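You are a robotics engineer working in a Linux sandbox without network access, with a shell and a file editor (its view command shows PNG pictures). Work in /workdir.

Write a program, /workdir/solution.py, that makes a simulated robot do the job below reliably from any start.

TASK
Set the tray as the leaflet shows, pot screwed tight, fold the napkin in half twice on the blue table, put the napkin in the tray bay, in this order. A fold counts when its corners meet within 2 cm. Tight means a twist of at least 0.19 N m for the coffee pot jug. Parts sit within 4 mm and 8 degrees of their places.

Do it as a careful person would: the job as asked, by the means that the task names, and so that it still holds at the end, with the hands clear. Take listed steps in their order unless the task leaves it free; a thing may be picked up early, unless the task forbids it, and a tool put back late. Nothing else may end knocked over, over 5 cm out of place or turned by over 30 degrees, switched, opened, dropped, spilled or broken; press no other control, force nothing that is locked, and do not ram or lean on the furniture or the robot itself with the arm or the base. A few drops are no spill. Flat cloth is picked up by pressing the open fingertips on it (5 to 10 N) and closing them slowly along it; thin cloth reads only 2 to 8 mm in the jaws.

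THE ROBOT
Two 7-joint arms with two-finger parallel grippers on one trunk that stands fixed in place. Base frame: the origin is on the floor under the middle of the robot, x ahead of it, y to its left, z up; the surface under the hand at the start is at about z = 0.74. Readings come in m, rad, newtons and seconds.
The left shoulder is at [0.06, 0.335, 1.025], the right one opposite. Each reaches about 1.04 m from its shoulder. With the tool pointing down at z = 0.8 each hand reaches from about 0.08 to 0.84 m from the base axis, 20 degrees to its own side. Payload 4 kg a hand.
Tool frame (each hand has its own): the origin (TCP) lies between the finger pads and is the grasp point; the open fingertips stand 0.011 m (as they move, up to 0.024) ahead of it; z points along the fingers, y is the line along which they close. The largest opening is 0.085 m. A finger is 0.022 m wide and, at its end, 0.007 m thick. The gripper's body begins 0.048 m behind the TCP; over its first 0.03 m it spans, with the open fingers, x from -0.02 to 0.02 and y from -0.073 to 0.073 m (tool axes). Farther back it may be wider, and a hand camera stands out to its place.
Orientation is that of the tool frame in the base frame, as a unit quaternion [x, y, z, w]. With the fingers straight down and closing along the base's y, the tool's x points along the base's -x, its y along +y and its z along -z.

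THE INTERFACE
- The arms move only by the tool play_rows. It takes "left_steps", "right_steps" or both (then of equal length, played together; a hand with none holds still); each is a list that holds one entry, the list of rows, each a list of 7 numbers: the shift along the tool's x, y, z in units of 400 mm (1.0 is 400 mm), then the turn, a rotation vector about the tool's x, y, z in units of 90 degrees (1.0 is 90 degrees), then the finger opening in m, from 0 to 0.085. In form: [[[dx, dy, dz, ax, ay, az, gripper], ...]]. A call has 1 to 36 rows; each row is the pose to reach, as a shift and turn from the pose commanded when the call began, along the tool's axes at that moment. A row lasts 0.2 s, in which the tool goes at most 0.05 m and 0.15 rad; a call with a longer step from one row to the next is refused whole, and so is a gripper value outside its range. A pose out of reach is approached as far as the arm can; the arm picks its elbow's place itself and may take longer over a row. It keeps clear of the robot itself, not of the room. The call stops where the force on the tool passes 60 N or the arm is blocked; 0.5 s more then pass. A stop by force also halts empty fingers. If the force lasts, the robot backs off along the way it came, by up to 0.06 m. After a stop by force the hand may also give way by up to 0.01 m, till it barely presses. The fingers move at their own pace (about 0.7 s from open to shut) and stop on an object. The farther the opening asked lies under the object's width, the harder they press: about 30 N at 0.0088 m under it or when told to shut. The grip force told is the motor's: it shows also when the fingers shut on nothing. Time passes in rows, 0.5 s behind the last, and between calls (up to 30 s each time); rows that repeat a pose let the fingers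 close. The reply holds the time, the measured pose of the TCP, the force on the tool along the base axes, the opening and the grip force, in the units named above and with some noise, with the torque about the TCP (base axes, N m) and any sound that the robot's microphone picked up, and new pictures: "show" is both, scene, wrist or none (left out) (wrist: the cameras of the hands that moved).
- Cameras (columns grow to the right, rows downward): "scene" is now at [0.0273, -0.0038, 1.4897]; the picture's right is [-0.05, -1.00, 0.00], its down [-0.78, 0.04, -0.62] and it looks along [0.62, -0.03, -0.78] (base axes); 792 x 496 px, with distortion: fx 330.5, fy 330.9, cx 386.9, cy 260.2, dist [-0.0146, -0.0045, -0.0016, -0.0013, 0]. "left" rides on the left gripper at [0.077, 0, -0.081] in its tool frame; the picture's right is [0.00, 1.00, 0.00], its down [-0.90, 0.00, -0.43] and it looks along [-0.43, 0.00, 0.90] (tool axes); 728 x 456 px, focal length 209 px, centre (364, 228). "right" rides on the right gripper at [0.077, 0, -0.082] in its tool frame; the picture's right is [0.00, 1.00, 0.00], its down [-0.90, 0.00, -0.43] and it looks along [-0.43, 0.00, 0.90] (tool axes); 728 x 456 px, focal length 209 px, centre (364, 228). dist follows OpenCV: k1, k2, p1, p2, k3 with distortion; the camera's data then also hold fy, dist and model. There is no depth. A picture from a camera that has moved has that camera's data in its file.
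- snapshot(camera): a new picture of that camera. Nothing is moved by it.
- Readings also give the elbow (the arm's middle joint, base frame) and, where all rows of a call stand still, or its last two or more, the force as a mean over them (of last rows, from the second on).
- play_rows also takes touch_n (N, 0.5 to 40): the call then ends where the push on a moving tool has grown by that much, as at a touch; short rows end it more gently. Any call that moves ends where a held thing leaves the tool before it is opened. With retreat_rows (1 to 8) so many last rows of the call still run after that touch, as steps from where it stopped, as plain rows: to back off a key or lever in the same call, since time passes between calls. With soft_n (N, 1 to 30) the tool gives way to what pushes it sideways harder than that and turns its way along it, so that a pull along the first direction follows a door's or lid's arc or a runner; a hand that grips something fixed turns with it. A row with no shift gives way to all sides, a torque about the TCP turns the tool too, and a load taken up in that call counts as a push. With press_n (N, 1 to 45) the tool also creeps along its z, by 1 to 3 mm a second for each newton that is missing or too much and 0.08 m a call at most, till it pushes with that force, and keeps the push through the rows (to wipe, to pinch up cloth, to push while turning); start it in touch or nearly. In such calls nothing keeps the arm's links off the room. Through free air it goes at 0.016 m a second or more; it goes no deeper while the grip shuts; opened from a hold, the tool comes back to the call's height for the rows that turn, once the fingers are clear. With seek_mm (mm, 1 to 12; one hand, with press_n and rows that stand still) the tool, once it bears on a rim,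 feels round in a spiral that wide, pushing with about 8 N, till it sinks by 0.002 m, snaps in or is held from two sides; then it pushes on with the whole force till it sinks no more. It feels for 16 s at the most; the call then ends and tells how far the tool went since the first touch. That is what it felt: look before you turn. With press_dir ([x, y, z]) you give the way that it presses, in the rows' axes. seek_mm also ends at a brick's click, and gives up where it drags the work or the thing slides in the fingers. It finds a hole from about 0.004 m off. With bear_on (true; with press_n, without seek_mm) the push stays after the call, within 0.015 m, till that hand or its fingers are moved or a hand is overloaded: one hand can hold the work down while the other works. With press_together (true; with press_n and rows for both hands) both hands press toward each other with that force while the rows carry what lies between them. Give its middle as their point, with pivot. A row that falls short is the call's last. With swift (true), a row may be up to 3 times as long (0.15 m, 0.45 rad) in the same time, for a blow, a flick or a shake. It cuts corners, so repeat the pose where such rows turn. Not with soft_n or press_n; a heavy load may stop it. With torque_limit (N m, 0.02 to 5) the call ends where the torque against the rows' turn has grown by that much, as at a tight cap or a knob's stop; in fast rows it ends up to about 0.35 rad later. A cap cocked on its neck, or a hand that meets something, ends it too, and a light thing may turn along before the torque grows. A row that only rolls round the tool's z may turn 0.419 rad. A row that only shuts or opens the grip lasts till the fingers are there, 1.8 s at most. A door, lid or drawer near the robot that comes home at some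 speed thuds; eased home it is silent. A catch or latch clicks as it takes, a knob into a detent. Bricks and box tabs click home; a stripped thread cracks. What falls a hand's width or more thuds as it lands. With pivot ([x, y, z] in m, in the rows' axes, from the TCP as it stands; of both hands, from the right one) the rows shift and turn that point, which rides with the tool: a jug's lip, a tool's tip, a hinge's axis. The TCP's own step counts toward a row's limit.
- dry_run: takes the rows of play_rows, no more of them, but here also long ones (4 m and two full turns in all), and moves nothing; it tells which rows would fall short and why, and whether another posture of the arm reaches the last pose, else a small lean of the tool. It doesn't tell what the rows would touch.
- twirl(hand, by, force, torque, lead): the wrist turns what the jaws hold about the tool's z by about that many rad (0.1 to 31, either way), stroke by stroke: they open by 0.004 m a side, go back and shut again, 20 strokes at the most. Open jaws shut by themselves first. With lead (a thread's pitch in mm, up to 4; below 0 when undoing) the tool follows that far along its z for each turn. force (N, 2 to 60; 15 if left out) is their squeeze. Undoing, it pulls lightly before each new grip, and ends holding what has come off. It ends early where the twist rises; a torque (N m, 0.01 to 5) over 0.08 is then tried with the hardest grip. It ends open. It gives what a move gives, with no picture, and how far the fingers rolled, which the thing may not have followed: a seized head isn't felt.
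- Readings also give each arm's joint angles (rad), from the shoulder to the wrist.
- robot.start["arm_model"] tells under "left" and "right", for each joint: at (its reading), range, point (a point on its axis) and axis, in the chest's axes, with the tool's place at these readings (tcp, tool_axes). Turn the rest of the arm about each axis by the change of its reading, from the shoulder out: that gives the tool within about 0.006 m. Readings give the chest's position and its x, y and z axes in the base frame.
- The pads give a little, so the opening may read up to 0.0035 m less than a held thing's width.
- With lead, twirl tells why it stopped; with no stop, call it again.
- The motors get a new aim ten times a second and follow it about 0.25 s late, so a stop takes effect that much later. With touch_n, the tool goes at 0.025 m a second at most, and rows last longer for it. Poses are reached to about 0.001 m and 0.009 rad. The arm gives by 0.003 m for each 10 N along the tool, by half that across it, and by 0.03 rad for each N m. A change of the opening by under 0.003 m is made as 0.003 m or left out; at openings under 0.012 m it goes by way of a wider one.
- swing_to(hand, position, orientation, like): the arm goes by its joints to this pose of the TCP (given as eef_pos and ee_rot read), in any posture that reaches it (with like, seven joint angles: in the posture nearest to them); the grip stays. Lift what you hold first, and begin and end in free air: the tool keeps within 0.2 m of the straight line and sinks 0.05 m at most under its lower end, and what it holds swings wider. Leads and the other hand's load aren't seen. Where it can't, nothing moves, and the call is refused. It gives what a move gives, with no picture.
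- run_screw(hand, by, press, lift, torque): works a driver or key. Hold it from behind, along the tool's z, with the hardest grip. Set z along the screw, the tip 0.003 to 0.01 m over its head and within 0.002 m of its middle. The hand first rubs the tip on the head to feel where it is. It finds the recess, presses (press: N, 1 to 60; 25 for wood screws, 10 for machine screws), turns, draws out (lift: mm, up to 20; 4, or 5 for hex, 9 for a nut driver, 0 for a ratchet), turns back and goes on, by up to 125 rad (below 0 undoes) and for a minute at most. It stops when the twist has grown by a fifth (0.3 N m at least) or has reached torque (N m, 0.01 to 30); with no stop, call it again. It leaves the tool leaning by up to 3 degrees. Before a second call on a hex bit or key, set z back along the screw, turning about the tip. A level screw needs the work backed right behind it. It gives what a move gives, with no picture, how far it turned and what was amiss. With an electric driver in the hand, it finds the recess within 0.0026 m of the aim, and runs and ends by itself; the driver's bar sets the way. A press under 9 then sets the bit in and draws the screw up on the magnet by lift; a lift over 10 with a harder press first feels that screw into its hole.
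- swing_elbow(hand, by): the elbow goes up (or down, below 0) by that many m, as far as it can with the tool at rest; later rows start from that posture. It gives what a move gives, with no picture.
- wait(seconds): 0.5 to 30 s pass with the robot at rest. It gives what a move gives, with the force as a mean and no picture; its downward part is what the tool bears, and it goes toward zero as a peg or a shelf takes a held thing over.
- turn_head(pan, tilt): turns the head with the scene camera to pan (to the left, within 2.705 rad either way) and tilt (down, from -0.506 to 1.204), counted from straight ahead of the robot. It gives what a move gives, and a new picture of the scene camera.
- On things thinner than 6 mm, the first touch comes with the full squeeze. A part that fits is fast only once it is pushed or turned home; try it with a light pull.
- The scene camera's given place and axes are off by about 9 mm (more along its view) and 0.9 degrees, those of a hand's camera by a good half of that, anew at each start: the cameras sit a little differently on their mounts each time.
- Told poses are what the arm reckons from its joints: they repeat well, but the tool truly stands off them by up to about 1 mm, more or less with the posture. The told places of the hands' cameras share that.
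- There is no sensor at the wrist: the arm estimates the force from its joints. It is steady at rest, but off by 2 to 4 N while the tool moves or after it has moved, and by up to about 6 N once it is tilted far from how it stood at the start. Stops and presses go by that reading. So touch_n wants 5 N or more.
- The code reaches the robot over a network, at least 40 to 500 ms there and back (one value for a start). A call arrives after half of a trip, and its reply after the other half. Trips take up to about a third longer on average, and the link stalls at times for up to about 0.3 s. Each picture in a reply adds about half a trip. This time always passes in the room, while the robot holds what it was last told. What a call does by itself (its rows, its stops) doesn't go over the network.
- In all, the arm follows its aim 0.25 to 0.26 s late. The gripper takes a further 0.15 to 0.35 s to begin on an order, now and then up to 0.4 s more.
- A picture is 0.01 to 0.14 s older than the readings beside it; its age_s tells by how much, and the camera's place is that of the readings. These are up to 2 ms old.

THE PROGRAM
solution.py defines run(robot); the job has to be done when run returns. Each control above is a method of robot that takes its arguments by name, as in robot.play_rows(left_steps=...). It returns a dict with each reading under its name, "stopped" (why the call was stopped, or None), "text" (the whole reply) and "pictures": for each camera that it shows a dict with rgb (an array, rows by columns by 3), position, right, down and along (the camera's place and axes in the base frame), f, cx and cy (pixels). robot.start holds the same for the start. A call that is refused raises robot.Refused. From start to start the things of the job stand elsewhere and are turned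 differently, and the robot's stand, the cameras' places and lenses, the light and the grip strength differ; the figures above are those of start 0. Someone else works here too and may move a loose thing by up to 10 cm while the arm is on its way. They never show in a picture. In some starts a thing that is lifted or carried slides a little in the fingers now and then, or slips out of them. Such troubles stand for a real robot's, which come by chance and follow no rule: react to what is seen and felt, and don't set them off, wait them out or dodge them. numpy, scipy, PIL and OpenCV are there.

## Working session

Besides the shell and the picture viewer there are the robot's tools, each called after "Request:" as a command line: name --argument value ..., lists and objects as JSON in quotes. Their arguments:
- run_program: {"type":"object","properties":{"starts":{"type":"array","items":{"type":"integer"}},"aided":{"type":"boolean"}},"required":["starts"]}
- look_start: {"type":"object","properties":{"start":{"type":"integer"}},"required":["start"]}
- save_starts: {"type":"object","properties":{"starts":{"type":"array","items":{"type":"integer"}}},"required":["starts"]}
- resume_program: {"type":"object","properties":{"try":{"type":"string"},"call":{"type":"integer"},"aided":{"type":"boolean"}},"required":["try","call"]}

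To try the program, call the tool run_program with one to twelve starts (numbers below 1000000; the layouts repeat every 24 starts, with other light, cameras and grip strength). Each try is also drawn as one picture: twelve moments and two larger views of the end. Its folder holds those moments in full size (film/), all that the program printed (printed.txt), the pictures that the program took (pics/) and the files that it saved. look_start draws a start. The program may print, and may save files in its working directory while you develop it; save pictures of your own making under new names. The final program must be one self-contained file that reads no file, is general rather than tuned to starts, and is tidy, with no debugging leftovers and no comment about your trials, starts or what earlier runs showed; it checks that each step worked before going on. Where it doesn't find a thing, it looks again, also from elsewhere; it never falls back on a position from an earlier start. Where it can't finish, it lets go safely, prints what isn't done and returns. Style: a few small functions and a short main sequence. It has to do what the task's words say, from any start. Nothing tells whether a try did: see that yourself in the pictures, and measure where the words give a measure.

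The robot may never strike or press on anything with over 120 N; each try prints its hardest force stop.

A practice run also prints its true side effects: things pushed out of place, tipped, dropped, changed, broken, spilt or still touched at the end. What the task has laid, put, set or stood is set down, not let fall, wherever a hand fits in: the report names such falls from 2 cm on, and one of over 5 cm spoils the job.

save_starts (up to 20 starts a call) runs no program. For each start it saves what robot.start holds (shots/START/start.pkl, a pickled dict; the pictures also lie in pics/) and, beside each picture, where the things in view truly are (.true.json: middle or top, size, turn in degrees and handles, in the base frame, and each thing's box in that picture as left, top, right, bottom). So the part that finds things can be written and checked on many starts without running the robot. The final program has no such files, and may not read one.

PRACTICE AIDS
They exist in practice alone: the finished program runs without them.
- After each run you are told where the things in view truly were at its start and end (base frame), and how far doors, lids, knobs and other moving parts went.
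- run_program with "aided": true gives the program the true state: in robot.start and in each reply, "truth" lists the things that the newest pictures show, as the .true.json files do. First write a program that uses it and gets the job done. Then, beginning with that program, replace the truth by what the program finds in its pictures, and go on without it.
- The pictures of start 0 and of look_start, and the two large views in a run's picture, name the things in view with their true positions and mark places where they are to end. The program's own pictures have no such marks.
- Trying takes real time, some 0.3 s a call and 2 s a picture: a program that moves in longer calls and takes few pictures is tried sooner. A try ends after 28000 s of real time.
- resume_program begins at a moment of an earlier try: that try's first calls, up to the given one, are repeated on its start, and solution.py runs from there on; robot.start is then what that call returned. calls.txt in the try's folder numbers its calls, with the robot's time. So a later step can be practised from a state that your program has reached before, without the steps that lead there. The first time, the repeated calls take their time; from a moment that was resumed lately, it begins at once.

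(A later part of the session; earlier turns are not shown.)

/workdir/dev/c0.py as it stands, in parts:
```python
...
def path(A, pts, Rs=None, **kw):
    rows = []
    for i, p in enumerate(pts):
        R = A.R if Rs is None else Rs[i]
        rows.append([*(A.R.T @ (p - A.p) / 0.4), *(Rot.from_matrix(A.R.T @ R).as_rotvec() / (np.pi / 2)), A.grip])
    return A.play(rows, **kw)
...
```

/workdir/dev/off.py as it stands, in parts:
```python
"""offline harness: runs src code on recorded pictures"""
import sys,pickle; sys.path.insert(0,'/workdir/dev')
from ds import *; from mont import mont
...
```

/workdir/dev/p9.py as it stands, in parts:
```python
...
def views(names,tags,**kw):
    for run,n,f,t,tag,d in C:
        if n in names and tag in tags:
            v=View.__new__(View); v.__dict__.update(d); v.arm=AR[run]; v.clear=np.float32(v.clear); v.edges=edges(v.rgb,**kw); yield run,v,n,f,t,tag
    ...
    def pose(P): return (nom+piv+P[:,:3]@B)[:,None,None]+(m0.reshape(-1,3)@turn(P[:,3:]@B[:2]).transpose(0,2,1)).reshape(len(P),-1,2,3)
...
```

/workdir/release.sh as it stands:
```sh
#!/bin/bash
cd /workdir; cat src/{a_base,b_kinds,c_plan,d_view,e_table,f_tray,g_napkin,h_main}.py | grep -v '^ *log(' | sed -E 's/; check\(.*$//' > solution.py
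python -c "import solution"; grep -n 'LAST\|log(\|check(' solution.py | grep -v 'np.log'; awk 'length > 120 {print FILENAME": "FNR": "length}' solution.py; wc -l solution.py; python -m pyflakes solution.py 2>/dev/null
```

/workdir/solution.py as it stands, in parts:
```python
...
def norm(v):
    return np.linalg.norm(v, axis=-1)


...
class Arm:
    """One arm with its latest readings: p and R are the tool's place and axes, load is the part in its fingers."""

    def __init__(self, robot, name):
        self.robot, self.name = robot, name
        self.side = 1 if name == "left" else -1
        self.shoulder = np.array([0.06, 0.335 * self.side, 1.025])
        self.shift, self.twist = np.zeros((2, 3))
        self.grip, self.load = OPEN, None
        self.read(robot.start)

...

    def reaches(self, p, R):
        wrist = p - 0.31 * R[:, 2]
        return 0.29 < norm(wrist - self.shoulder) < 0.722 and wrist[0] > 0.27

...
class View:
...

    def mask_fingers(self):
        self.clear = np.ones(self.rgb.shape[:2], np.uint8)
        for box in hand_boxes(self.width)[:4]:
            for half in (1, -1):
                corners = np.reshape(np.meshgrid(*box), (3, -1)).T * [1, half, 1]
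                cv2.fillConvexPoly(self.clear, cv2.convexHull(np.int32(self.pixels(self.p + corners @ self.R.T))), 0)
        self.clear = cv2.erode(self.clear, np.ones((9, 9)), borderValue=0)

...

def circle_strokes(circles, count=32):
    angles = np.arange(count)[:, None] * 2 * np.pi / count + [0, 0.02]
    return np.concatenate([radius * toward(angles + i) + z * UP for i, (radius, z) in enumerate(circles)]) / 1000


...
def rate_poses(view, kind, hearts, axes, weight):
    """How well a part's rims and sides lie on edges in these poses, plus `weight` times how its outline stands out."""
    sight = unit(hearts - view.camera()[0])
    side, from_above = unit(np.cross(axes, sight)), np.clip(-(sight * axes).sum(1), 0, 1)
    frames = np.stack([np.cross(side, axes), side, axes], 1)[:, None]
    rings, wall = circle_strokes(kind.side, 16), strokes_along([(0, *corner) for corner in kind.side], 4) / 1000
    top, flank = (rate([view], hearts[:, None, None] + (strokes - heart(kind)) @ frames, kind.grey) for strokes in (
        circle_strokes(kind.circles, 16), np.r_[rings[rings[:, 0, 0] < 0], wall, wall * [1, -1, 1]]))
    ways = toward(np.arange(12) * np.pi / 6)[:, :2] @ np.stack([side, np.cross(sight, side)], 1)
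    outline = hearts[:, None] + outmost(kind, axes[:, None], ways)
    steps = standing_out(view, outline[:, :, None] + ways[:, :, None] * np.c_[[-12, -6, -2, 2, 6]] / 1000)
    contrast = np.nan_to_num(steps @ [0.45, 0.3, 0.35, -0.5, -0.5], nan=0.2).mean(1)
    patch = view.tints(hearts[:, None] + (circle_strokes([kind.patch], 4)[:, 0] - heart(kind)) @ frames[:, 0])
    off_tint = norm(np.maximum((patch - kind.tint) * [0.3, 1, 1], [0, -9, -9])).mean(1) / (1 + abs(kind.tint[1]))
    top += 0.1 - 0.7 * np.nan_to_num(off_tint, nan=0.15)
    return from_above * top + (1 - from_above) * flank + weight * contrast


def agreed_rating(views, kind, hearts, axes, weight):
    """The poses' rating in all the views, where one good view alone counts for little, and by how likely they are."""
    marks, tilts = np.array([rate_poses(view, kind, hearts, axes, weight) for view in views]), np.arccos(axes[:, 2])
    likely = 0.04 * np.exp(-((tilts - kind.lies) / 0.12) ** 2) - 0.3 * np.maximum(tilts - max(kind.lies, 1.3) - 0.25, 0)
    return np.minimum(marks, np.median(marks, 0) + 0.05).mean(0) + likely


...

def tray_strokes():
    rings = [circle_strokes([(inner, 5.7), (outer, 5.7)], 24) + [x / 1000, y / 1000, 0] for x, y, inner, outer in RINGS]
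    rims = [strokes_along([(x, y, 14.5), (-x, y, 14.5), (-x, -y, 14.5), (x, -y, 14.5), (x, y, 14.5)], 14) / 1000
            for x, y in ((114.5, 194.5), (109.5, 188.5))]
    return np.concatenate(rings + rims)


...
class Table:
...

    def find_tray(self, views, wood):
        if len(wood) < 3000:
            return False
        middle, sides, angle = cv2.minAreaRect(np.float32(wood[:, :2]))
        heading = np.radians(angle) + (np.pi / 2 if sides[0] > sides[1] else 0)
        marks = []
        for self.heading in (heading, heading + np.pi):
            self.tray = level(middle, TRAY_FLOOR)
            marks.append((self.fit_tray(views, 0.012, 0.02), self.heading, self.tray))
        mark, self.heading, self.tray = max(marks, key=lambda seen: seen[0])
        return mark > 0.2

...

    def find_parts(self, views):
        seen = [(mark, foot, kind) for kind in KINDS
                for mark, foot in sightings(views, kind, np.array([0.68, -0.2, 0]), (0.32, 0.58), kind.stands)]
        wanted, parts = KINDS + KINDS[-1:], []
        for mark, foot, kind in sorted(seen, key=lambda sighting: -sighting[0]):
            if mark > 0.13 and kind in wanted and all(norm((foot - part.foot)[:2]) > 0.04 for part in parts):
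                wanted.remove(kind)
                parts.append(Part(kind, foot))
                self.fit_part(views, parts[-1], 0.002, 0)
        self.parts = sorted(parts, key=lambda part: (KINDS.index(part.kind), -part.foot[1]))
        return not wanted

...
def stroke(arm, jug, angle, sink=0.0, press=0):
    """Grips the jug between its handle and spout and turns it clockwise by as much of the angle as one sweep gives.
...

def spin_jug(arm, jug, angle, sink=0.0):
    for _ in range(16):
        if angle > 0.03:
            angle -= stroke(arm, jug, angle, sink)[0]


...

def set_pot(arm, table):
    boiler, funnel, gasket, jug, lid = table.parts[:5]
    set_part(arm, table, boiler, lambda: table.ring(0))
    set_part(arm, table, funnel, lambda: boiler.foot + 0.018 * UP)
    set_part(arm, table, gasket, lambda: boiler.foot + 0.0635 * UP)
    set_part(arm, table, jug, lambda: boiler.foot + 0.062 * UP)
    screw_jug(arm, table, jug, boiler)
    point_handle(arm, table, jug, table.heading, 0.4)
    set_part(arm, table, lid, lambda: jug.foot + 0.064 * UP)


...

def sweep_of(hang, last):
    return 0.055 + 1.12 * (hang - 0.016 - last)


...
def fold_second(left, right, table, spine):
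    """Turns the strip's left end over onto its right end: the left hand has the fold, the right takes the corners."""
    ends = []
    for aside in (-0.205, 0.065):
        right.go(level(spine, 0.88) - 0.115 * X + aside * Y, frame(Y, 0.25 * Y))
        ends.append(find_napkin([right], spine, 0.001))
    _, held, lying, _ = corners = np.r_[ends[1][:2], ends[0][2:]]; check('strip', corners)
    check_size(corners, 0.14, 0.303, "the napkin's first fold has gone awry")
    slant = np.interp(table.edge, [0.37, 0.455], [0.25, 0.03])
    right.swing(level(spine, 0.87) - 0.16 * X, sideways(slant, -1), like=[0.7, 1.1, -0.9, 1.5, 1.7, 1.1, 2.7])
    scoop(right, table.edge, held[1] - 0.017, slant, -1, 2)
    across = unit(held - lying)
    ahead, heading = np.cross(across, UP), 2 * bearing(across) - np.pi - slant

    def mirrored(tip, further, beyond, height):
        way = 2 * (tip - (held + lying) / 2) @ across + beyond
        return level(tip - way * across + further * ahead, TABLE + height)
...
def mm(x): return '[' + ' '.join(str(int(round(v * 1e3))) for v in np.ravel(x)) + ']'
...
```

Request:
run_program --starts '[1106,1123,1132,1136,1140,1148]' --aided true

```text
start 1106: the program ran to its end; ended at 327 s after 167 calls; force stops 0; side effects: none; picture: runs/057_start1106/film.png
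truly, at the start (base frame, m): coffee pot boiler middle [0.703, 0.123, 0.772], turned -106.0 degrees; coffee funnel middle [0.445, -0.117, 0.765], turned -4.0 degrees; filter gasket middle [0.41, -0.194, 0.762], turned -89.0 degrees; coffee pot lid middle [0.6, 0.07, 0.757], turned -90.0 degrees; demitasse middle [0.424, -0.275, 0.762], turned -94.0 degrees; demitasse middle [0.419, -0.346, 0.762], turned -2.0 degrees; blue sugar bowl middle [0.447, 0.119, 0.758], turned -54.0 degrees; sugar bowl lid middle [0.522, 0.14, 0.755], turned -95.0 degrees; coffee pot jug middle [0.422, 0.011, 0.775], turned -155.0 degrees; napkin middle [0.539, 0.376, 0.74], its own corners [[0.402, 0.551, 0.741], [0.366, 0.251, 0.741], [0.667, 0.208, 0.741], [0.703, 0.508, 0.742]], 100% lying open; blue table top [0.715, 0.05, 0.74], turned -90.0 degrees; tray bay top [0.62, -0.282, 0.745], turned -90.0 degrees; funnel rest middle [0.41, -0.159, 0.759], turned -89.0 degrees; coffee tray middle [0.62, -0.2, 0.75], turned -90.0 degrees
truly, at the end (base frame, m): coffee pot boiler middle [0.673, -0.062, 0.778], turned -126.0 degrees; coffee funnel middle [0.673, -0.062, 0.787], turned 114.0 degrees; filter gasket middle [0.674, -0.062, 0.812], turned -101.0 degrees; coffee pot lid middle [0.672, -0.061, 0.889], turned -109.0 degrees; demitasse middle [0.424, -0.275, 0.762], turned -94.0 degrees; demitasse middle [0.419, -0.346, 0.762], turned -2.0 degrees; blue sugar bowl middle [0.685, -0.137, 0.764], turned -32.0 degrees; sugar bowl lid middle [0.686, -0.137, 0.79], turned -76.0 degrees; coffee pot jug middle [0.664, -0.057, 0.843], turned 151.0 degrees; napkin middle [0.539, 0.376, 0.74], its own corners [[0.402, 0.551, 0.741], [0.366, 0.251, 0.741], [0.667, 0.208, 0.741], [0.703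, 0.508, 0.742]], 100% lying open; blue table top [0.715, 0.05, 0.74], turned -90.0 degrees; tray bay top [0.62, -0.282, 0.745], turned -90.0 degrees; coffee tray middle [0.62, -0.2, 0.75], turned -90.0 degrees; coffee tray leaflet middle [0.889, -0.183, 0.873], turned -89.0 degrees; funnel rest middle [0.41, -0.159, 0.759], turned -89.0 degrees
boiler  ok|funnel D(62/62) ok|gasket D(0/0) ok|jug  ok|pot lid  ok|sugar bowl D(75/76) ok|bowl lid  ok|

start 1123: the program ran to its end; ended at 329 s after 173 calls; force stops 0; side effects: none; picture: runs/057_start1123/film.png
truly, at the start (base frame, m): coffee pot boiler middle [0.836, -0.073, 0.772], turned -102.0 degrees; coffee funnel middle [0.496, -0.315, 0.779], turned -97.0 degrees; filter gasket middle [0.487, -0.384, 0.762], turned -97.0 degrees; coffee pot lid middle [0.714, -0.078, 0.757], turned -68.0 degrees; demitasse middle [0.477, -0.476, 0.762], turned 150.0 degrees; demitasse middle [0.616, -0.626, 0.762], turned 51.0 degrees; blue sugar bowl middle [0.471, -0.034, 0.758], turned -80.0 degrees; sugar bowl lid middle [0.579, -0.07, 0.755], turned -172.0 degrees; coffee pot jug middle [0.487, -0.141, 0.775], turned 89.0 degrees; napkin middle [0.606, 0.219, 0.74], its own corners [[0.447, 0.374, 0.741], [0.452, 0.071, 0.741], [0.755, 0.07, 0.741], [0.751, 0.372, 0.742]], 100% lying open; blue table top [0.765, -0.1, 0.74], turned -90.0 degrees; tray bay top [0.67, -0.432, 0.745], turned -90.0 degrees; funnel rest middle [0.491, -0.35, 0.759], turned -97.0 degrees; coffee tray middle [0.67, -0.35, 0.75], turned -90.0 degrees
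truly, at the end (base frame, m): coffee pot boiler middle [0.723, -0.211, 0.778], turned -114.0 degrees; coffee pot lid middle [0.722, -0.212, 0.889], turned -78.0 degrees; demitasse middle [0.477, -0.476, 0.762], turned 150.0 degrees; demitasse middle [0.616, -0.626, 0.762], turned 51.0 degrees; blue sugar bowl middle [0.735, -0.287, 0.764], turned -10.0 degrees; sugar bowl lid middle [0.736, -0.287, 0.79], turned -132.0 degrees; coffee pot jug middle [0.732, -0.208, 0.843], turned 19.0 degrees; napkin middle [0.606, 0.219, 0.74], its own corners [[0.447, 0.374, 0.741], [0.452, 0.071, 0.741], [0.755, 0.07, 0.741], [0.751, 0.372, 0.742]], 100% lying open; blue table top [0.765, -0.1, 0.74], turned -90.0 degrees; tray bay top [0.67, -0.432, 0.745], turned -90.0 degrees; coffee tray middle [0.67, -0.35, 0.75], turned -90.0 degrees; coffee tray leaflet middle [0.99, -0.187, 0.873], turned -90.0 degrees; funnel rest middle [0.491, -0.35, 0.759], turned -97.0 degrees
boiler  ok|funnel D(69/70) ok|gasket D(29/29) ok|jug  ok|pot lid  ok|sugar bowl D(0/0) ok|bowl lid  ok|

start 1132: the program ran to its end; ended at 338 s after 172 calls; force stops 0; side effects: none; picture: runs/057_start1132/film.png
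truly, at the start (base frame, m): coffee pot boiler middle [0.702, -0.025, 0.772], turned -80.0 degrees; coffee funnel middle [0.523, -0.033, 0.765], turned 0.0 degrees; filter gasket middle [0.457, -0.351, 0.762], turned -83.0 degrees; coffee pot lid middle [0.605, -0.033, 0.757], turned -92.0 degrees; demitasse middle [0.429, -0.601, 0.762], turned 44.0 degrees; demitasse middle [0.407, -0.434, 0.762], turned -42.0 degrees; blue sugar bowl middle [0.402, 0.029, 0.758], turned -92.0 degrees; sugar bowl lid middle [0.604, 0.043, 0.755], turned 86.0 degrees; coffee pot jug middle [0.413, -0.094, 0.775], turned -115.0 degrees; napkin middle [0.547, 0.244, 0.74], its own corners [[0.394, 0.404, 0.741], [0.387, 0.102, 0.741], [0.691, 0.09, 0.741], [0.697, 0.392, 0.742]], 100% lying open; blue table top [0.715, -0.05, 0.74], turned -90.0 degrees; tray bay top [0.62, -0.382, 0.745], turned -90.0 degrees; funnel rest middle [0.452, -0.316, 0.759], turned -83.0 degrees; coffee tray middle [0.62, -0.3, 0.75], turned -90.0 degrees
truly, at the end (base frame, m): coffee pot boiler middle [0.672, -0.162, 0.778], turned -90.0 degrees; coffee funnel middle [0.672, -0.161, 0.787], turned -2.0 degrees; coffee pot lid middle [0.672, -0.161, 0.889], turned -102.0 degrees; demitasse middle [0.429, -0.601, 0.762], turned 44.0 degrees; demitasse middle [0.407, -0.434, 0.762], turned -42.0 degrees; blue sugar bowl middle [0.686, -0.238, 0.764], turned -26.0 degrees; sugar bowl lid middle [0.686, -0.238, 0.79], turned 126.0 degrees; coffee pot jug middle [0.663, -0.166, 0.843], turned -157.0 degrees; napkin middle [0.547, 0.244, 0.74], its own corners [[0.394, 0.404, 0.741], [0.387, 0.102, 0.741], [0.691, 0.09, 0.741], [0.697, 0.392, 0.742]], 100% lying open; blue table top [0.715, -0.05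, 0.74], turned -90.0 degrees; tray bay top [0.62, -0.382, 0.745], turned -90.0 degrees; coffee tray middle [0.62, -0.3, 0.75], turned -90.0 degrees; coffee tray leaflet middle [0.91, -0.174, 0.873], turned -85.0 degrees; funnel rest middle [0.452, -0.316, 0.759], turned -83.0 degrees
boiler  ok|funnel D(0/0) ok|gasket D(37/37) ok|jug  ok|pot lid  ok|sugar bowl D(21/27) ok|bowl lid  ok|

start 1136: the program ran to its end; ended at 365 s after 182 calls; force stops 0; side effects: none; picture: runs/057_start1136/film.png
truly, at the start (base frame, m): coffee pot boiler middle [0.826, 0.125, 0.772], turned 18.0 degrees; coffee funnel middle [0.487, -0.127, 0.779], turned -99.0 degrees; filter gasket middle [0.476, -0.196, 0.762], turned -99.0 degrees; coffee pot lid middle [0.698, 0.064, 0.757], turned -103.0 degrees; demitasse middle [0.464, -0.272, 0.762], turned -2.0 degrees; demitasse middle [0.592, -0.517, 0.762], turned 144.0 degrees; blue sugar bowl middle [0.482, 0.154, 0.758], turned -94.0 degrees; sugar bowl lid middle [0.577, 0.095, 0.755], turned -22.0 degrees; coffee pot jug middle [0.451, 0.01, 0.775], turned -115.0 degrees; napkin middle [0.634, 0.382, 0.74], its own corners [[0.452, 0.509, 0.741], [0.505, 0.212, 0.741], [0.805, 0.259, 0.741], [0.753, 0.557, 0.742]], 100% lying open; blue table top [0.765, 0.05, 0.74], turned -90.0 degrees; tray bay top [0.67, -0.282, 0.745], turned -90.0 degrees; funnel rest middle [0.482, -0.162, 0.759], turned -99.0 degrees; coffee tray middle [0.67, -0.2, 0.75], turned -90.0 degrees
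truly, at the end (base frame, m): coffee pot boiler middle [0.722, -0.061, 0.778], turned 3.0 degrees; coffee funnel middle [0.723, -0.061, 0.787], turned -88.0 degrees; filter gasket middle [0.723, -0.062, 0.812], turned -54.0 degrees; coffee pot lid middle [0.721, -0.062, 0.889], turned -113.0 degrees; demitasse middle [0.464, -0.272, 0.762], turned -2.0 degrees; demitasse middle [0.592, -0.517, 0.762], turned 144.0 degrees; blue sugar bowl middle [0.736, -0.136, 0.764], turned -18.0 degrees; sugar bowl lid middle [0.736, -0.137, 0.79], turned -12.0 degrees; coffee pot jug middle [0.712, -0.064, 0.843], turned -166.0 degrees; napkin middle [0.634, 0.382, 0.74], its own corners [[0.452, 0.509, 0.741], [0.505, 0.212, 0.741], [0.805, 0.259, 0.741], [0.753, 0.557, 0.742]], 100% lying open; blue table top [0.765, 0.05, 0.74], turned -90.0 degrees; tray bay top [0.67, -0.282, 0.745], turned -90.0 degrees; coffee tray middle [0.67, -0.2, 0.75], turned -90.0 degrees; coffee tray leaflet middle [0.975, -0.17, 0.873], turned -83.0 degrees; funnel rest middle [0.482, -0.162, 0.759], turned -99.0 degrees
boiler  ok|funnel D(62/62) ok|gasket D(26/28)(30/31) ok|jug  ok|pot lid  ok|sugar bowl D(7/0) ok|bowl lid  ok|

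start 1140: the program ran to its end; ended at 395 s after 208 calls; force stops 0; side effects: none; picture: runs/057_start1140/film.png
truly, at the start (base frame, m): coffee pot boiler middle [0.815, 0.069, 0.772], turned -1.0 degrees; coffee funnel middle [0.52, -0.163, 0.779], turned -87.0 degrees; filter gasket middle [0.524, -0.233, 0.762], turned -87.0 degrees; coffee pot lid middle [0.707, 0.031, 0.757], turned -93.0 degrees; demitasse middle [0.519, -0.374, 0.762], turned -121.0 degrees; demitasse middle [0.6, -0.577, 0.762], turned -132.0 degrees; blue sugar bowl middle [0.533, 0.074, 0.758], turned -75.0 degrees; sugar bowl lid middle [0.618, 0.026, 0.755], turned 121.0 degrees; coffee pot jug middle [0.522, -0.048, 0.775], turned 94.0 degrees; napkin middle [0.651, 0.292, 0.74], its own corners [[0.488, 0.443, 0.741], [0.501, 0.141, 0.741], [0.804, 0.147, 0.741], [0.792, 0.449, 0.742]], 100% lying open; blue table top [0.815, 0.0, 0.74], turned -90.0 degrees; tray bay top [0.72, -0.332, 0.745], turned -90.0 degrees; funnel rest middle [0.522, -0.198, 0.759], turned -87.0 degrees; coffee tray middle [0.72, -0.25, 0.75], turned -90.0 degrees
truly, at the end (base frame, m): coffee pot boiler middle [0.773, -0.112, 0.778], turned -11.0 degrees; coffee pot lid middle [0.773, -0.112, 0.889], turned -103.0 degrees; demitasse middle [0.519, -0.374, 0.762], turned -121.0 degrees; demitasse middle [0.6, -0.577, 0.762], turned -132.0 degrees; blue sugar bowl middle [0.785, -0.187, 0.764], turned -9.0 degrees; sugar bowl lid middle [0.785, -0.186, 0.79], turned 161.0 degrees; coffee pot jug middle [0.781, -0.106, 0.843], turned 33.0 degrees; napkin middle [0.651, 0.292, 0.74], its own corners [[0.488, 0.443, 0.741], [0.501, 0.141, 0.741], [0.804, 0.147, 0.741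], [0.792, 0.449, 0.742]], 100% lying open; blue table top [0.815, 0.0, 0.74], turned -90.0 degrees; tray bay top [0.72, -0.332, 0.745], turned -90.0 degrees; coffee tray middle [0.72, -0.25, 0.75], turned -90.0 degrees; coffee tray leaflet middle [1.05, -0.239, 0.873], turned -87.0 degrees; funnel rest middle [0.522, -0.198, 0.759], turned -87.0 degrees
boiler  ok|funnel D(0/0) ok|gasket D(7/13)(17/16)(15/16) ok|jug  ok|pot lid  ok|sugar bowl D(76/76)(77/76) ok|bowl lid  ok|

start 1148: the program ran to its end; ended at 356 s after 175 calls; force stops 0; side effects: none; picture: runs/057_start1148/film.png
truly, at the start (base frame, m): coffee pot boiler middle [0.75, 0.039, 0.772], turned 162.0 degrees; coffee funnel middle [0.49, -0.157, 0.779], turned -89.0 degrees; filter gasket middle [0.492, -0.227, 0.762], turned -89.0 degrees; coffee pot lid middle [0.65, 0.02, 0.757], turned -90.0 degrees; demitasse middle [0.505, -0.314, 0.762], turned 165.0 degrees; demitasse middle [0.5, -0.506, 0.762], turned -23.0 degrees; blue sugar bowl middle [0.522, 0.092, 0.758], turned -63.0 degrees; sugar bowl lid middle [0.562, 0.002, 0.755], turned -168.0 degrees; coffee pot jug middle [0.477, -0.035, 0.775], turned 95.0 degrees; napkin middle [0.672, 0.279, 0.74], its own corners [[0.503, 0.422, 0.741], [0.528, 0.121, 0.741], [0.831, 0.141, 0.741], [0.806, 0.442, 0.742]], 100% lying open; blue table top [0.765, 0.0, 0.74], turned -90.0 degrees; tray bay top [0.67, -0.332, 0.745], turned -90.0 degrees; funnel rest middle [0.491, -0.192, 0.759], turned -89.0 degrees; coffee tray middle [0.67, -0.25, 0.75], turned -90.0 degrees
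truly, at the end (base frame, m): coffee pot boiler middle [0.723, -0.112, 0.778], turned 152.0 degrees; coffee pot lid middle [0.722, -0.111, 0.889], turned -100.0 degrees; demitasse middle [0.505, -0.314, 0.762], turned 165.0 degrees; demitasse middle [0.5, -0.506, 0.762], turned -23.0 degrees; blue sugar bowl middle [0.736, -0.187, 0.764], turned -52.0 degrees; sugar bowl lid middle [0.736, -0.187, 0.79], turned -143.0 degrees; coffee pot jug middle [0.732, -0.107, 0.843], turned 26.0 degrees; napkin middle [0.672, 0.279, 0.74], its own corners [[0.503, 0.422, 0.741], [0.528, 0.121, 0.741], [0.831, 0.141, 0.741], [0.806, 0.442, 0.742]], 100% lying open; blue table top [0.765, 0.0, 0.74], turned -90.0 degrees; tray bay top [0.67, -0.332, 0.745], turned -90.0 degrees; coffee tray middle [0.67, -0.25, 0.75], turned -90.0 degrees; coffee tray leaflet middle [0.97, -0.174, 0.873], turned -100.0 degrees; funnel rest middle [0.491, -0.192, 0.759], turned -89.0 degrees
boiler  ok|funnel D(24/25) ok|gasket D(56/56) ok|jug  ok|pot lid  ok|sugar bowl D(0/0) ok|bowl lid (0/0) ok|
```

```bash
cd /workdir; cat > /tmp/e.py <<'E'
import sys; sys.path.insert(0,'/workdir/dev'); from sub import *
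sub('d_view','''    marks, tilts = np.array([rate_poses(view, kind, hearts, axes, weight) for view in views]), np.arccos(axes[:, 2])
''','''    marks = np.array([rate_poses(view, kind, hearts, axes, weight) for view in views])
    tilts = np.arccos(np.clip(axes[:, 2], -1, 1))
''','''    """How well a part's rims and sides lie on edges in these poses, plus `weight` times how its outline stands out."""
''','''    """How well a part's rims, sides and patch suit the view in these poses, plus `weight` times how it stands out."""
''','''def circle_strokes(circles, count=32):
''','''def circle_strokes(circles, count=32):
    """Short strokes along level circles, which are given as (radius, height) in mm."""
''','''    def mask_fingers(self):
''','''    def mask_fingers(self):
        """Marks the pixels that the hand's own fingers do not hide."""
''')
sub('a_base','''    """One arm with its latest readings: p and R are the tool's place and axes, load is the part in its fingers."""
''','''    """One arm with its latest readings.

    p and R are the tool's place and axes, grip is the opening last asked for, load is the part in the fingers,
    and shift and twist tell how its camera sits off its told place.
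    """
''','''    def reaches(self, p, R):
''','''    def reaches(self, p, R):
        """Whether the wrist is within the arm's reach, and clear of the trunk, with the tool at this pose."""
''')
sub('g_napkin','''def sweep_of(hang, last):
''','''def sweep_of(hang, last):
    """How far the hands go along the table while they lay down cloth that hangs so far."""
''','''    slant = np.interp(''','''    # The nearer the table's edge, the more the hand must come in aslant to keep the arm off the trunk.
    slant = np.interp(''')
sub('f_tray','''def spin_jug(arm, jug, angle, sink=0.0):
''','''def spin_jug(arm, jug, angle, sink=0.0):
    """Turns the jug clockwise by the whole angle, stroke by stroke."""
''','''def set_pot(arm, table):
''','''def set_pot(arm, table):
    """Builds the coffee pot in the big ring, in the leaflet's order."""
''')
sub('e_table','''def tray_strokes():
''','''def tray_strokes():
    """Strokes along the tray's rings and rim, in its own axes."""
''','''    def find_tray(self, views, wood):
''','''    def find_tray(self, views, wood):
        """Fits the tray, either way round, to the wood-coloured cells. True if it suits the views."""
''','''    def find_parts(self, views):
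''','''    def find_parts(self, views):
        """Gives each wanted part the best sighting that is still free. True if all were found."""
''')
E
python /tmp/e.py; ./release.sh; cp solution.py release_058.py; grep -n -i 'trial\|start [0-9]\|run [0-9]\|debug\|truth\|open(' solution.py
```

```text
1285 solution.py
```

Request:
run_program --starts '[2041,2042,2044,2046,2047,2048,2049,2050]'

```text
start 2041: the program ran to its end; ended at 596 s after 304 calls; force stops 0; side effects: none; picture: runs/058_start2041/film.png
truly, at the start (base frame, m): coffee pot boiler middle [0.785, 0.073, 0.772], turned -69.0 degrees; coffee funnel middle [0.477, -0.16, 0.779], turned -94.0 degrees; filter gasket middle [0.472, -0.23, 0.762], turned -94.0 degrees; coffee pot lid middle [0.684, 0.039, 0.757], turned -86.0 degrees; demitasse middle [0.499, -0.344, 0.762], turned -148.0 degrees; demitasse middle [0.492, -0.431, 0.762], turned 122.0 degrees; blue sugar bowl middle [0.485, 0.039, 0.758], turned -88.0 degrees; sugar bowl lid middle [0.588, 0.067, 0.755], turned 145.0 degrees; coffee pot jug middle [0.481, -0.056, 0.775], turned 4.0 degrees; napkin middle [0.599, 0.327, 0.74], its own corners [[0.412, 0.447, 0.741], [0.477, 0.152, 0.741], [0.775, 0.211, 0.741], [0.71, 0.506, 0.742]], 100% lying open; blue table top [0.765, 0.0, 0.74], turned -90.0 degrees; tray bay top [0.67, -0.332, 0.745], turned -90.0 degrees; funnel rest middle [0.474, -0.195, 0.759], turned -94.0 degrees; coffee tray middle [0.67, -0.25, 0.75], turned -90.0 degrees
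truly, at the end (base frame, m): coffee pot boiler middle [0.724, -0.112, 0.778], turned -165.0 degrees; coffee pot lid middle [0.724, -0.112, 0.884], turned 171.0 degrees; demitasse middle [0.61, -0.101, 0.768], turned -128.0 degrees; demitasse middle [0.609, -0.181, 0.768], turned 162.0 degrees; blue sugar bowl middle [0.737, -0.187, 0.764], turned -58.0 degrees; sugar bowl lid middle [0.737, -0.186, 0.79], turned 165.0 degrees; coffee pot jug middle [0.724, -0.123, 0.838], turned -90.0 degrees; napkin middle [0.665, -0.347, 0.752], its own corners [[0.59, -0.417, 0.748], [0.59, -0.414, 0.747], [0.599, -0.415, 0.747], [0.601, -0.41, 0.752]], 26% lying open; blue table top [0.765, 0.0, 0.74], turned -90.0 degrees; tray bay top [0.671, -0.332, 0.745], turned -90.0 degrees; coffee tray middle [0.671, -0.25, 0.75], turned -90.0 degrees; funnel rest middle [0.474, -0.195, 0.759], turned -94.0 degrees; coffee tray leaflet middle [0.908, -0.218, 0.873], turned -91.0 degrees

start 2042: the program ran to its end; ended at 538 s after 277 calls; force stops 0; side effects: none; picture: runs/058_start2042/film.png
truly, at the start (base frame, m): coffee pot boiler middle [0.703, 0.123, 0.772], turned -106.0 degrees; coffee funnel middle [0.445, -0.117, 0.765], turned -4.0 degrees; filter gasket middle [0.41, -0.194, 0.762], turned -89.0 degrees; coffee pot lid middle [0.6, 0.07, 0.757], turned -90.0 degrees; demitasse middle [0.424, -0.275, 0.762], turned -94.0 degrees; demitasse middle [0.419, -0.346, 0.762], turned -2.0 degrees; blue sugar bowl middle [0.447, 0.119, 0.758], turned -54.0 degrees; sugar bowl lid middle [0.522, 0.14, 0.755], turned -95.0 degrees; coffee pot jug middle [0.422, 0.011, 0.775], turned -155.0 degrees; napkin middle [0.539, 0.376, 0.74], its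 own corners [[0.402, 0.551, 0.741], [0.366, 0.251, 0.741], [0.667, 0.208, 0.741], [0.703, 0.508, 0.742]], 100% lying open; blue table top [0.715, 0.05, 0.74], turned -90.0 degrees; tray bay top [0.62, -0.282, 0.745], turned -90.0 degrees; funnel rest middle [0.41, -0.159, 0.759], turned -89.0 degrees; coffee tray middle [0.62, -0.2, 0.75], turned -90.0 degrees
truly, at the end (base frame, m): coffee pot boiler middle [0.673, -0.061, 0.778], turned -40.0 degrees; coffee pot lid middle [0.674, -0.062, 0.884], turned 155.0 degrees; demitasse middle [0.56, -0.05, 0.768], turned -114.0 degrees; demitasse middle [0.56, -0.13, 0.768], turned -3.0 degrees; blue sugar bowl middle [0.687, -0.136, 0.764], turned -35.0 degrees; sugar bowl lid middle [0.688, -0.135, 0.79], turned -86.0 degrees; coffee pot jug middle [0.674, -0.072, 0.838], turned -90.0 degrees; napkin middle [0.614, -0.297, 0.753], its own corners [[0.538, -0.371, 0.748], [0.541, -0.366, 0.747], [0.546, -0.363, 0.747], [0.547, -0.357, 0.755]], 25% lying open; blue table top [0.715, 0.05, 0.74], turned -90.0 degrees; tray bay top [0.621, -0.282, 0.745], turned -90.0 degrees; coffee tray middle [0.621, -0.2, 0.75], turned -90.0 degrees; funnel rest middle [0.41, -0.159, 0.759], turned -89.0 degrees; coffee tray leaflet middle [0.889, -0.183, 0.873], turned -89.0 degrees

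start 2044: the program ran to its end; ended at 556 s after 271 calls; force stops 0; side effects: none; picture: runs/058_start2044/film.png
truly, at the start (base frame, m): coffee pot boiler middle [0.702, -0.025, 0.772], turned -80.0 degrees; coffee funnel middle [0.523, -0.033, 0.765], turned 0.0 degrees; filter gasket middle [0.457, -0.351, 0.762], turned -83.0 degrees; coffee pot lid middle [0.605, -0.033, 0.757], turned -92.0 degrees; demitasse middle [0.429, -0.601, 0.762], turned 44.0 degrees; demitasse middle [0.407, -0.434, 0.762], turned -42.0 degrees; blue sugar bowl middle [0.402, 0.029, 0.758], turned -92.0 degrees; sugar bowl lid middle [0.604, 0.043, 0.755], turned 86.0 degrees; coffee pot jug middle [0.413, -0.094, 0.775], turned -115.0 degrees; napkin middle [0.547, 0.244, 0.74], its own corners [[0.394, 0.404, 0.741], [0.387, 0.102, 0.741], [0.691, 0.09, 0.741], [0.697, 0.392, 0.742]], 100% lying open; blue table top [0.715, -0.05, 0.74], turned -90.0 degrees; tray bay top [0.62, -0.382, 0.745], turned -90.0 degrees; funnel rest middle [0.452, -0.316, 0.759], turned -83.0 degrees; coffee tray middle [0.62, -0.3, 0.75], turned -90.0 degrees
truly, at the end (base frame, m): coffee pot boiler middle [0.672, -0.162, 0.778], turned -55.0 degrees; coffee pot lid middle [0.672, -0.162, 0.884], turned 169.0 degrees; demitasse middle [0.558, -0.231, 0.768], turned 110.0 degrees; demitasse middle [0.559, -0.152, 0.768], turned 28.0 degrees; blue sugar bowl middle [0.687, -0.236, 0.764], turned -72.0 degrees; sugar bowl lid middle [0.687, -0.237, 0.79], turned 116.0 degrees; coffee pot jug middle [0.672, -0.172, 0.838], turned -90.0 degrees; napkin middle [0.611, -0.395, 0.752], its own corners [[0.547, -0.477, 0.747], [0.543, -0.468, 0.747], [0.55, -0.464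, 0.747], [0.548, -0.464, 0.754]], 25% lying open; blue table top [0.715, -0.05, 0.74], turned -90.0 degrees; tray bay top [0.62, -0.382, 0.745], turned -90.0 degrees; coffee tray middle [0.62, -0.3, 0.75], turned -90.0 degrees; funnel rest middle [0.452, -0.316, 0.759], turned -83.0 degrees; coffee tray leaflet middle [0.91, -0.174, 0.873], turned -85.0 degrees

start 2046: the program ran to its end; ended at 609 s after 289 calls; force stops 0; side effects: none; picture: runs/058_start2046/film.png
truly, at the start (base frame, m): coffee pot boiler middle [0.769, -0.034, 0.772], turned 70.0 degrees; coffee funnel middle [0.68, 0.073, 0.765], turned -24.0 degrees; filter gasket middle [0.47, -0.267, 0.762], turned -86.0 degrees; coffee pot lid middle [0.658, -0.022, 0.757], turned -96.0 degrees; demitasse middle [0.497, -0.379, 0.762], turned 135.0 degrees; demitasse middle [0.53, -0.546, 0.762], turned 37.0 degrees; blue sugar bowl middle [0.449, 0.052, 0.758], turned -5.0 degrees; sugar bowl lid middle [0.572, 0.013, 0.755], turned 155.0 degrees; coffee pot jug middle [0.463, -0.073, 0.775], turned 90.0 degrees; napkin middle [0.624, 0.297, 0.74], its own corners [[0.495, 0.477, 0.741], [0.446, 0.179, 0.741], [0.745, 0.124, 0.741], [0.794, 0.422, 0.742]], 100% lying open; blue table top [0.765, -0.05, 0.74], turned -90.0 degrees; tray bay top [0.67, -0.382, 0.745], turned -90.0 degrees; funnel rest middle [0.468, -0.232, 0.759], turned -86.0 degrees; coffee tray middle [0.67, -0.3, 0.75], turned -90.0 degrees
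truly, at the end (base frame, m): coffee pot boiler middle [0.723, -0.162, 0.778], turned -88.0 degrees; coffee pot lid middle [0.724, -0.163, 0.884], turned 144.0 degrees; demitasse middle [0.609, -0.151, 0.768], turned 165.0 degrees; demitasse middle [0.608, -0.232, 0.768], turned 57.0 degrees; blue sugar bowl middle [0.737, -0.237, 0.764], turned 25.0 degrees; sugar bowl lid middle [0.737, -0.237, 0.79], turned -176.0 degrees; coffee pot jug middle [0.723, -0.172, 0.838], turned -87.0 degrees; napkin middle [0.662, -0.392, 0.752], its own corners [[0.587, -0.451, 0.748], [0.595, -0.461, 0.747], [0.603, -0.456, 0.747], [0.594, -0.457, 0.751]], 25% lying open; blue table top [0.765, -0.05, 0.74], turned -90.0 degrees; tray bay top [0.67, -0.382, 0.745], turned -90.0 degrees; coffee tray middle [0.671, -0.3, 0.75], turned -90.0 degrees; funnel rest middle [0.468, -0.232, 0.759], turned -86.0 degrees; coffee tray leaflet middle [0.942, -0.305, 0.873], turned -94.0 degrees

start 2047: the program ran to its end; ended at 649 s after 321 calls; force stops 0; side effects: none; picture: runs/058_start2047/film.png
truly, at the start (base frame, m): coffee pot boiler middle [0.771, 0.101, 0.772], turned 6.0 degrees; coffee funnel middle [0.436, -0.121, 0.765], turned -21.0 degrees; filter gasket middle [0.486, -0.186, 0.762], turned -90.0 degrees; coffee pot lid middle [0.616, 0.077, 0.757], turned -95.0 degrees; demitasse middle [0.485, -0.318, 0.762], turned -1.0 degrees; demitasse middle [0.556, -0.485, 0.762], turned -76.0 degrees; blue sugar bowl middle [0.444, 0.143, 0.758], turned 109.0 degrees; sugar bowl lid middle [0.538, 0.146, 0.755], turned -93.0 degrees; coffee pot jug middle [0.495, 0.015, 0.775], turned 93.0 degrees; napkin middle [0.647, 0.371, 0.74], its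 own corners [[0.46, 0.49, 0.741], [0.526, 0.195, 0.741], [0.824, 0.256, 0.741], [0.758, 0.551, 0.742]], 100% lying open; blue table top [0.765, 0.05, 0.74], turned -90.0 degrees; tray bay top [0.67, -0.282, 0.745], turned -90.0 degrees; funnel rest middle [0.486, -0.151, 0.759], turned -90.0 degrees; coffee tray middle [0.67, -0.2, 0.75], turned -90.0 degrees
truly, at the end (base frame, m): coffee pot boiler middle [0.723, -0.061, 0.778], turned -156.0 degrees; coffee pot lid middle [0.722, -0.061, 0.884], turned 154.0 degrees; demitasse middle [0.61, -0.05, 0.768], turned 29.0 degrees; demitasse middle [0.609, -0.13, 0.768], turned -26.0 degrees; blue sugar bowl middle [0.737, -0.136, 0.764], turned 128.0 degrees; sugar bowl lid middle [0.737, -0.136, 0.79], turned -83.0 degrees; coffee pot jug middle [0.723, -0.071, 0.838], turned -88.0 degrees; napkin middle [0.653, -0.298, 0.755], its own corners [[0.58, -0.357, 0.748], [0.587, -0.367, 0.751], [0.588, -0.366, 0.747], [0.587, -0.361, 0.753]], 23% lying open; blue table top [0.765, 0.05, 0.74], turned -90.0 degrees; tray bay top [0.67, -0.282, 0.745], turned -90.0 degrees; coffee tray middle [0.671, -0.2, 0.75], turned -90.0 degrees; funnel rest middle [0.486, -0.151, 0.759], turned -90.0 degrees; coffee tray leaflet middle [0.986, -0.077, 0.873], turned -85.0 degrees

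start 2048: the program ran to its end; ended at 589 s after 301 calls; force stops 0; side effects: none; picture: runs/058_start2048/film.png
truly, at the start (base frame, m): coffee pot boiler middle [0.826, 0.125, 0.772], turned 18.0 degrees; coffee funnel middle [0.487, -0.127, 0.779], turned -99.0 degrees; filter gasket middle [0.476, -0.196, 0.762], turned -99.0 degrees; coffee pot lid middle [0.698, 0.064, 0.757], turned -103.0 degrees; demitasse middle [0.464, -0.272, 0.762], turned -2.0 degrees; demitasse middle [0.592, -0.517, 0.762], turned 144.0 degrees; blue sugar bowl middle [0.482, 0.154, 0.758], turned -94.0 degrees; sugar bowl lid middle [0.577, 0.095, 0.755], turned -22.0 degrees; coffee pot jug middle [0.451, 0.01, 0.775], turned -115.0 degrees; napkin middle [0.634, 0.382, 0.74], its own corners [[0.453, 0.509, 0.741], [0.505, 0.212, 0.741], [0.805, 0.259, 0.741], [0.753, 0.557, 0.742]], 100% lying open; blue table top [0.765, 0.05, 0.74], turned -90.0 degrees; tray bay top [0.67, -0.282, 0.745], turned -90.0 degrees; funnel rest middle [0.482, -0.162, 0.759], turned -99.0 degrees; coffee tray middle [0.67, -0.2, 0.75], turned -90.0 degrees
truly, at the end (base frame, m): coffee pot boiler middle [0.723, -0.062, 0.778], turned 51.0 degrees; coffee pot lid middle [0.723, -0.062, 0.884], turned 153.0 degrees; demitasse middle [0.609, -0.052, 0.768], turned 19.0 degrees; demitasse middle [0.608, -0.132, 0.768], turned -167.0 degrees; blue sugar bowl middle [0.737, -0.136, 0.764], turned -72.0 degrees; sugar bowl lid middle [0.738, -0.136, 0.79], turned -2.0 degrees; coffee pot jug middle [0.723, -0.072, 0.838], turned -91.0 degrees; napkin middle [0.665, -0.295, 0.752], its own corners [[0.59, -0.357, 0.747], [0.599, -0.36, 0.747], [0.607, -0.36,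 0.747], [0.592, -0.362, 0.751]], 25% lying open; blue table top [0.765, 0.05, 0.74], turned -90.0 degrees; tray bay top [0.67, -0.282, 0.745], turned -90.0 degrees; coffee tray middle [0.671, -0.2, 0.75], turned -90.0 degrees; funnel rest middle [0.482, -0.162, 0.759], turned -99.0 degrees; coffee tray leaflet middle [0.977, -0.174, 0.873], turned -83.0 degrees

start 2049: the program ran to its end; ended at 595 s after 327 calls; force stops 0; side effects: none; picture: runs/058_start2049/film.png
truly, at the start (base frame, m): coffee pot boiler middle [0.831, 0.083, 0.772], turned 160.0 degrees; coffee funnel middle [0.455, -0.442, 0.765], turned -136.0 degrees; filter gasket middle [0.478, -0.179, 0.762], turned -86.0 degrees; coffee pot lid middle [0.708, 0.08, 0.757], turned -99.0 degrees; demitasse middle [0.455, -0.279, 0.762], turned -72.0 degrees; demitasse middle [0.503, -0.361, 0.762], turned -79.0 degrees; blue sugar bowl middle [0.556, 0.132, 0.758], turned -89.0 degrees; sugar bowl lid middle [0.607, 0.037, 0.755], turned 84.0 degrees; coffee pot jug middle [0.479, 0.002, 0.775], turned 90.0 degrees; napkin middle [0.669, 0.37, 0.74], its own corners [[0.477, 0.481, 0.741], [0.556, 0.189, 0.741], [0.85, 0.263, 0.741], [0.772, 0.554, 0.742]], 100% lying open; blue table top [0.765, 0.05, 0.74], turned -90.0 degrees; tray bay top [0.67, -0.282, 0.745], turned -90.0 degrees; funnel rest middle [0.476, -0.144, 0.759], turned -86.0 degrees; coffee tray middle [0.67, -0.2, 0.75], turned -90.0 degrees
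truly, at the end (base frame, m): coffee pot boiler middle [0.723, -0.062, 0.778], turned -9.0 degrees; coffee pot lid middle [0.723, -0.063, 0.884], turned 152.0 degrees; demitasse middle [0.61, -0.052, 0.768], turned -52.0 degrees; demitasse middle [0.61, -0.132, 0.768], turned -48.0 degrees; blue sugar bowl middle [0.738, -0.138, 0.764], turned -89.0 degrees; sugar bowl lid middle [0.739, -0.138, 0.79], turned 64.0 degrees; coffee pot jug middle [0.723, -0.072, 0.838], turned -90.0 degrees; napkin middle [0.663, -0.293, 0.754], its own corners [[0.592, -0.358, 0.748], [0.589, -0.354, 0.749], [0.598, -0.352, 0.747], [0.605, -0.366, 0.75]], 24% lying open; blue table top [0.765, 0.05, 0.74], turned -90.0 degrees; tray bay top [0.671, -0.282, 0.745], turned -90.0 degrees; coffee tray middle [0.671, -0.2, 0.75], turned -90.0 degrees; funnel rest middle [0.476, -0.144, 0.759], turned -86.0 degrees; coffee tray leaflet middle [0.954, -0.218, 0.873], turned -97.0 degrees

start 2050: the program ran to its end; ended at 532 s after 282 calls; force stops 0; side effects: none; picture: runs/058_start2050/film.png
truly, at the start (base frame, m): coffee pot boiler middle [0.891, -0.11, 0.772], turned -92.0 degrees; coffee funnel middle [0.482, -0.268, 0.779], turned -85.0 degrees; filter gasket middle [0.488, -0.338, 0.762], turned -85.0 degrees; coffee pot lid middle [0.698, -0.054, 0.757], turned -78.0 degrees; demitasse middle [0.488, -0.432, 0.762], turned -109.0 degrees; demitasse middle [0.472, -0.583, 0.762], turned 137.0 degrees; blue sugar bowl middle [0.481, -0.033, 0.758], turned -105.0 degrees; sugar bowl lid middle [0.615, -0.082, 0.755], turned -90.0 degrees; coffee pot jug middle [0.473, -0.139, 0.775], turned -22.0 degrees; napkin middle [0.696, 0.169, 0.74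], its own corners [[0.542, 0.329, 0.741], [0.537, 0.027, 0.741], [0.84, 0.015, 0.741], [0.846, 0.317, 0.742]], 100% lying open; blue table top [0.765, -0.1, 0.74], turned -90.0 degrees; tray bay top [0.67, -0.432, 0.745], turned -90.0 degrees; funnel rest middle [0.485, -0.303, 0.759], turned -85.0 degrees; coffee tray middle [0.67, -0.35, 0.75], turned -90.0 degrees
truly, at the end (base frame, m): coffee pot boiler middle [0.723, -0.213, 0.778], turned -149.0 degrees; coffee pot lid middle [0.723, -0.213, 0.884], turned -179.0 degrees; demitasse middle [0.609, -0.201, 0.768], turned -90.0 degrees; demitasse middle [0.609, -0.283, 0.768], turned 167.0 degrees; blue sugar bowl middle [0.736, -0.289, 0.764], turned -105.0 degrees; sugar bowl lid middle [0.737, -0.289, 0.79], turned -50.0 degrees; coffee pot jug middle [0.724, -0.223, 0.838], turned -88.0 degrees; napkin middle [0.664, -0.444, 0.752], its own corners [[0.585, -0.502, 0.747], [0.595, -0.51, 0.748], [0.603, -0.507, 0.747], [0.591, -0.505, 0.751]], 26% lying open; blue table top [0.765, -0.1, 0.74], turned -90.0 degrees; tray bay top [0.67, -0.433, 0.745], turned -90.0 degrees; coffee tray middle [0.671, -0.351, 0.75], turned -90.0 degrees; funnel rest middle [0.485, -0.303, 0.759], turned -85.0 degrees; coffee tray leaflet middle [0.912, -0.403, 0.873], turned -88.0 degrees
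```

```bash
cd /workdir; cmp solution.py release_058.py && echo "solution.py = release_058"; cat > dev/m1.py <<'E'
"""corner spread in the bay from the run replies (mm), order: near-left, near-right, far-right, far-left"""
import numpy as np
D={2016:[[630,-405,747],[642,-409,748],[648,-407,747],[633,-403,752]],2019:[[634,-557,751],[637,-560,748],[639,-565,747],[650,-561,755]],
2021:[[547,-509,748],[546,-507,747],[553,-508,747],[551,-515,753]],2034:[[636,-510,747],[643,-515,747],[650,-511,747],[643,-514,752]],
2035:[[582,-502,747],[593,-509,748],[600,-506,747],[588,-510,750]],2029:[[637,-357,748],[639,-363,748],[645,-361,747],[648,-364,749]],
2038:[[588,-359,747],[594,-367,747],[601,-366,747],[592,-365,751]],
2041:[[590,-417,748],[590,-414,747],[599,-415,747],[601,-410,752]],2042:[[538,-371,748],[541,-366,747],[546,-363,747],[547,-357,755]],
2044:[[547,-477,747],[543,-468,747],[550,-464,747],[548,-464,754]],2046:[[587,-451,748],[595,-461,747],[603,-456,747],[594,-457,751]],
2047:[[580,-357,748],[587,-367,751],[588,-366,747],[587,-361,753]],2048:[[590,-357,747],[599,-360,747],[607,-360,747],[592,-362,751]],
2049:[[592,-358,748],[589,-354,749],[598,-352,747],[605,-366,750]],2050:[[585,-502,747],[595,-510,748],[603,-507,747],[591,-505,751]]}
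for k,C in D.items():
    C=np.array(C,float); print(k,'L%d'%(k%24),'S %.1f'%np.linalg.norm(C[:,None]-C,axis=-1).max(),'top-bottom',((C[0]+C[3]-C[1]-C[2])/2)[:2])
E
python dev/m1.py; diff <(sed -n '/def fold_second/,/def put_in_bay/p' runs/051_start1035/solution.py) <(sed -n '/def fold_second/,/def put_in_bay/p' src/g_napkin.py)
```

```text
solution.py = release_058
2016 L0 S 18.1 top-bottom [-13.5   4. ]
2019 L3 S 17.0 top-bottom [4.  3.5]
2021 L5 S 11.2 top-bottom [-0.5 -4.5]
2034 L18 S 14.0 top-bottom [-7.  1.]
2035 L19 S 18.4 top-bottom [-11.5   1.5]
2029 L13 S 13.1 top-bottom [0.5 1.5]
2038 L22 S 14.8 top-bottom [-7.5  4.5]
2041 L1 S 13.6 top-bottom [1. 1.]
2042 L2 S 18.1 top-bottom [-1.   0.5]
2044 L4 S 14.8 top-bottom [ 1.  -4.5]
2046 L6 S 16.8 top-bottom [-8.5  4.5]
2047 L7 S 12.6 top-bottom [-4.   7.5]
2048 L8 S 17.3 top-bottom [-12.    0.5]
2049 L9 S 20.0 top-bottom [ 5. -9.]
2050 L10 S 18.7 top-bottom [-11.   5.]
6c6
<         ends.append(napkin_corners([View(right)], spine, 0.001))
---
>         ends.append(find_napkin([right], spine, 0.001))
8a9
>     # The nearer the table's edge, the more the hand must come in aslant to keep the arm off the trunk.
10,11c11
<     right.swing(level(spine, 0.87) - 0.16 * X, frame(toward(slant - np.pi / 2), 0.6 * toward(slant)),
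<                 [0.7, 1.1, -0.9, 1.5, 1.7, 1.1, 2.7])
---
>     right.swing(level(spine, 0.87) - 0.16 * X, sideways(slant, -1), like=[0.7, 1.1, -0.9, 1.5, 1.7, 1.1, 2.7])
17c17,18
<         return level(tip - (2 * (tip - (held + lying) / 2) @ across + beyond) * across + further * ahead, height)
---
>         way = 2 * (tip - (held + lying) / 2) @ across + beyond
>         return level(tip - way * across + further * ahead, TABLE + height)
19,20c20,21
<     flip({left: (mirrored(left.tip, 0.001, 0.005, 0.756), frame(across, -0.25 * ahead)),
<           right: (mirrored(right.tip, 0.005, -0.001, 0.754), frame(toward(heading + np.pi / 2), 0.6 * toward(heading)))})
---
>     flip({left: (mirrored(left.tip, -0.001, 0.005, 0.016), frame(across, -0.25 * ahead)),
>           right: (mirrored(right.tip, 0.003, -0.001, 0.014), sideways(heading, 1))})
28c29
<     corners = napkin_corners([View(right)], lying, 0.002); check('square', corners)
---
>     corners = find_napkin([right], lying); check('square', corners)
```

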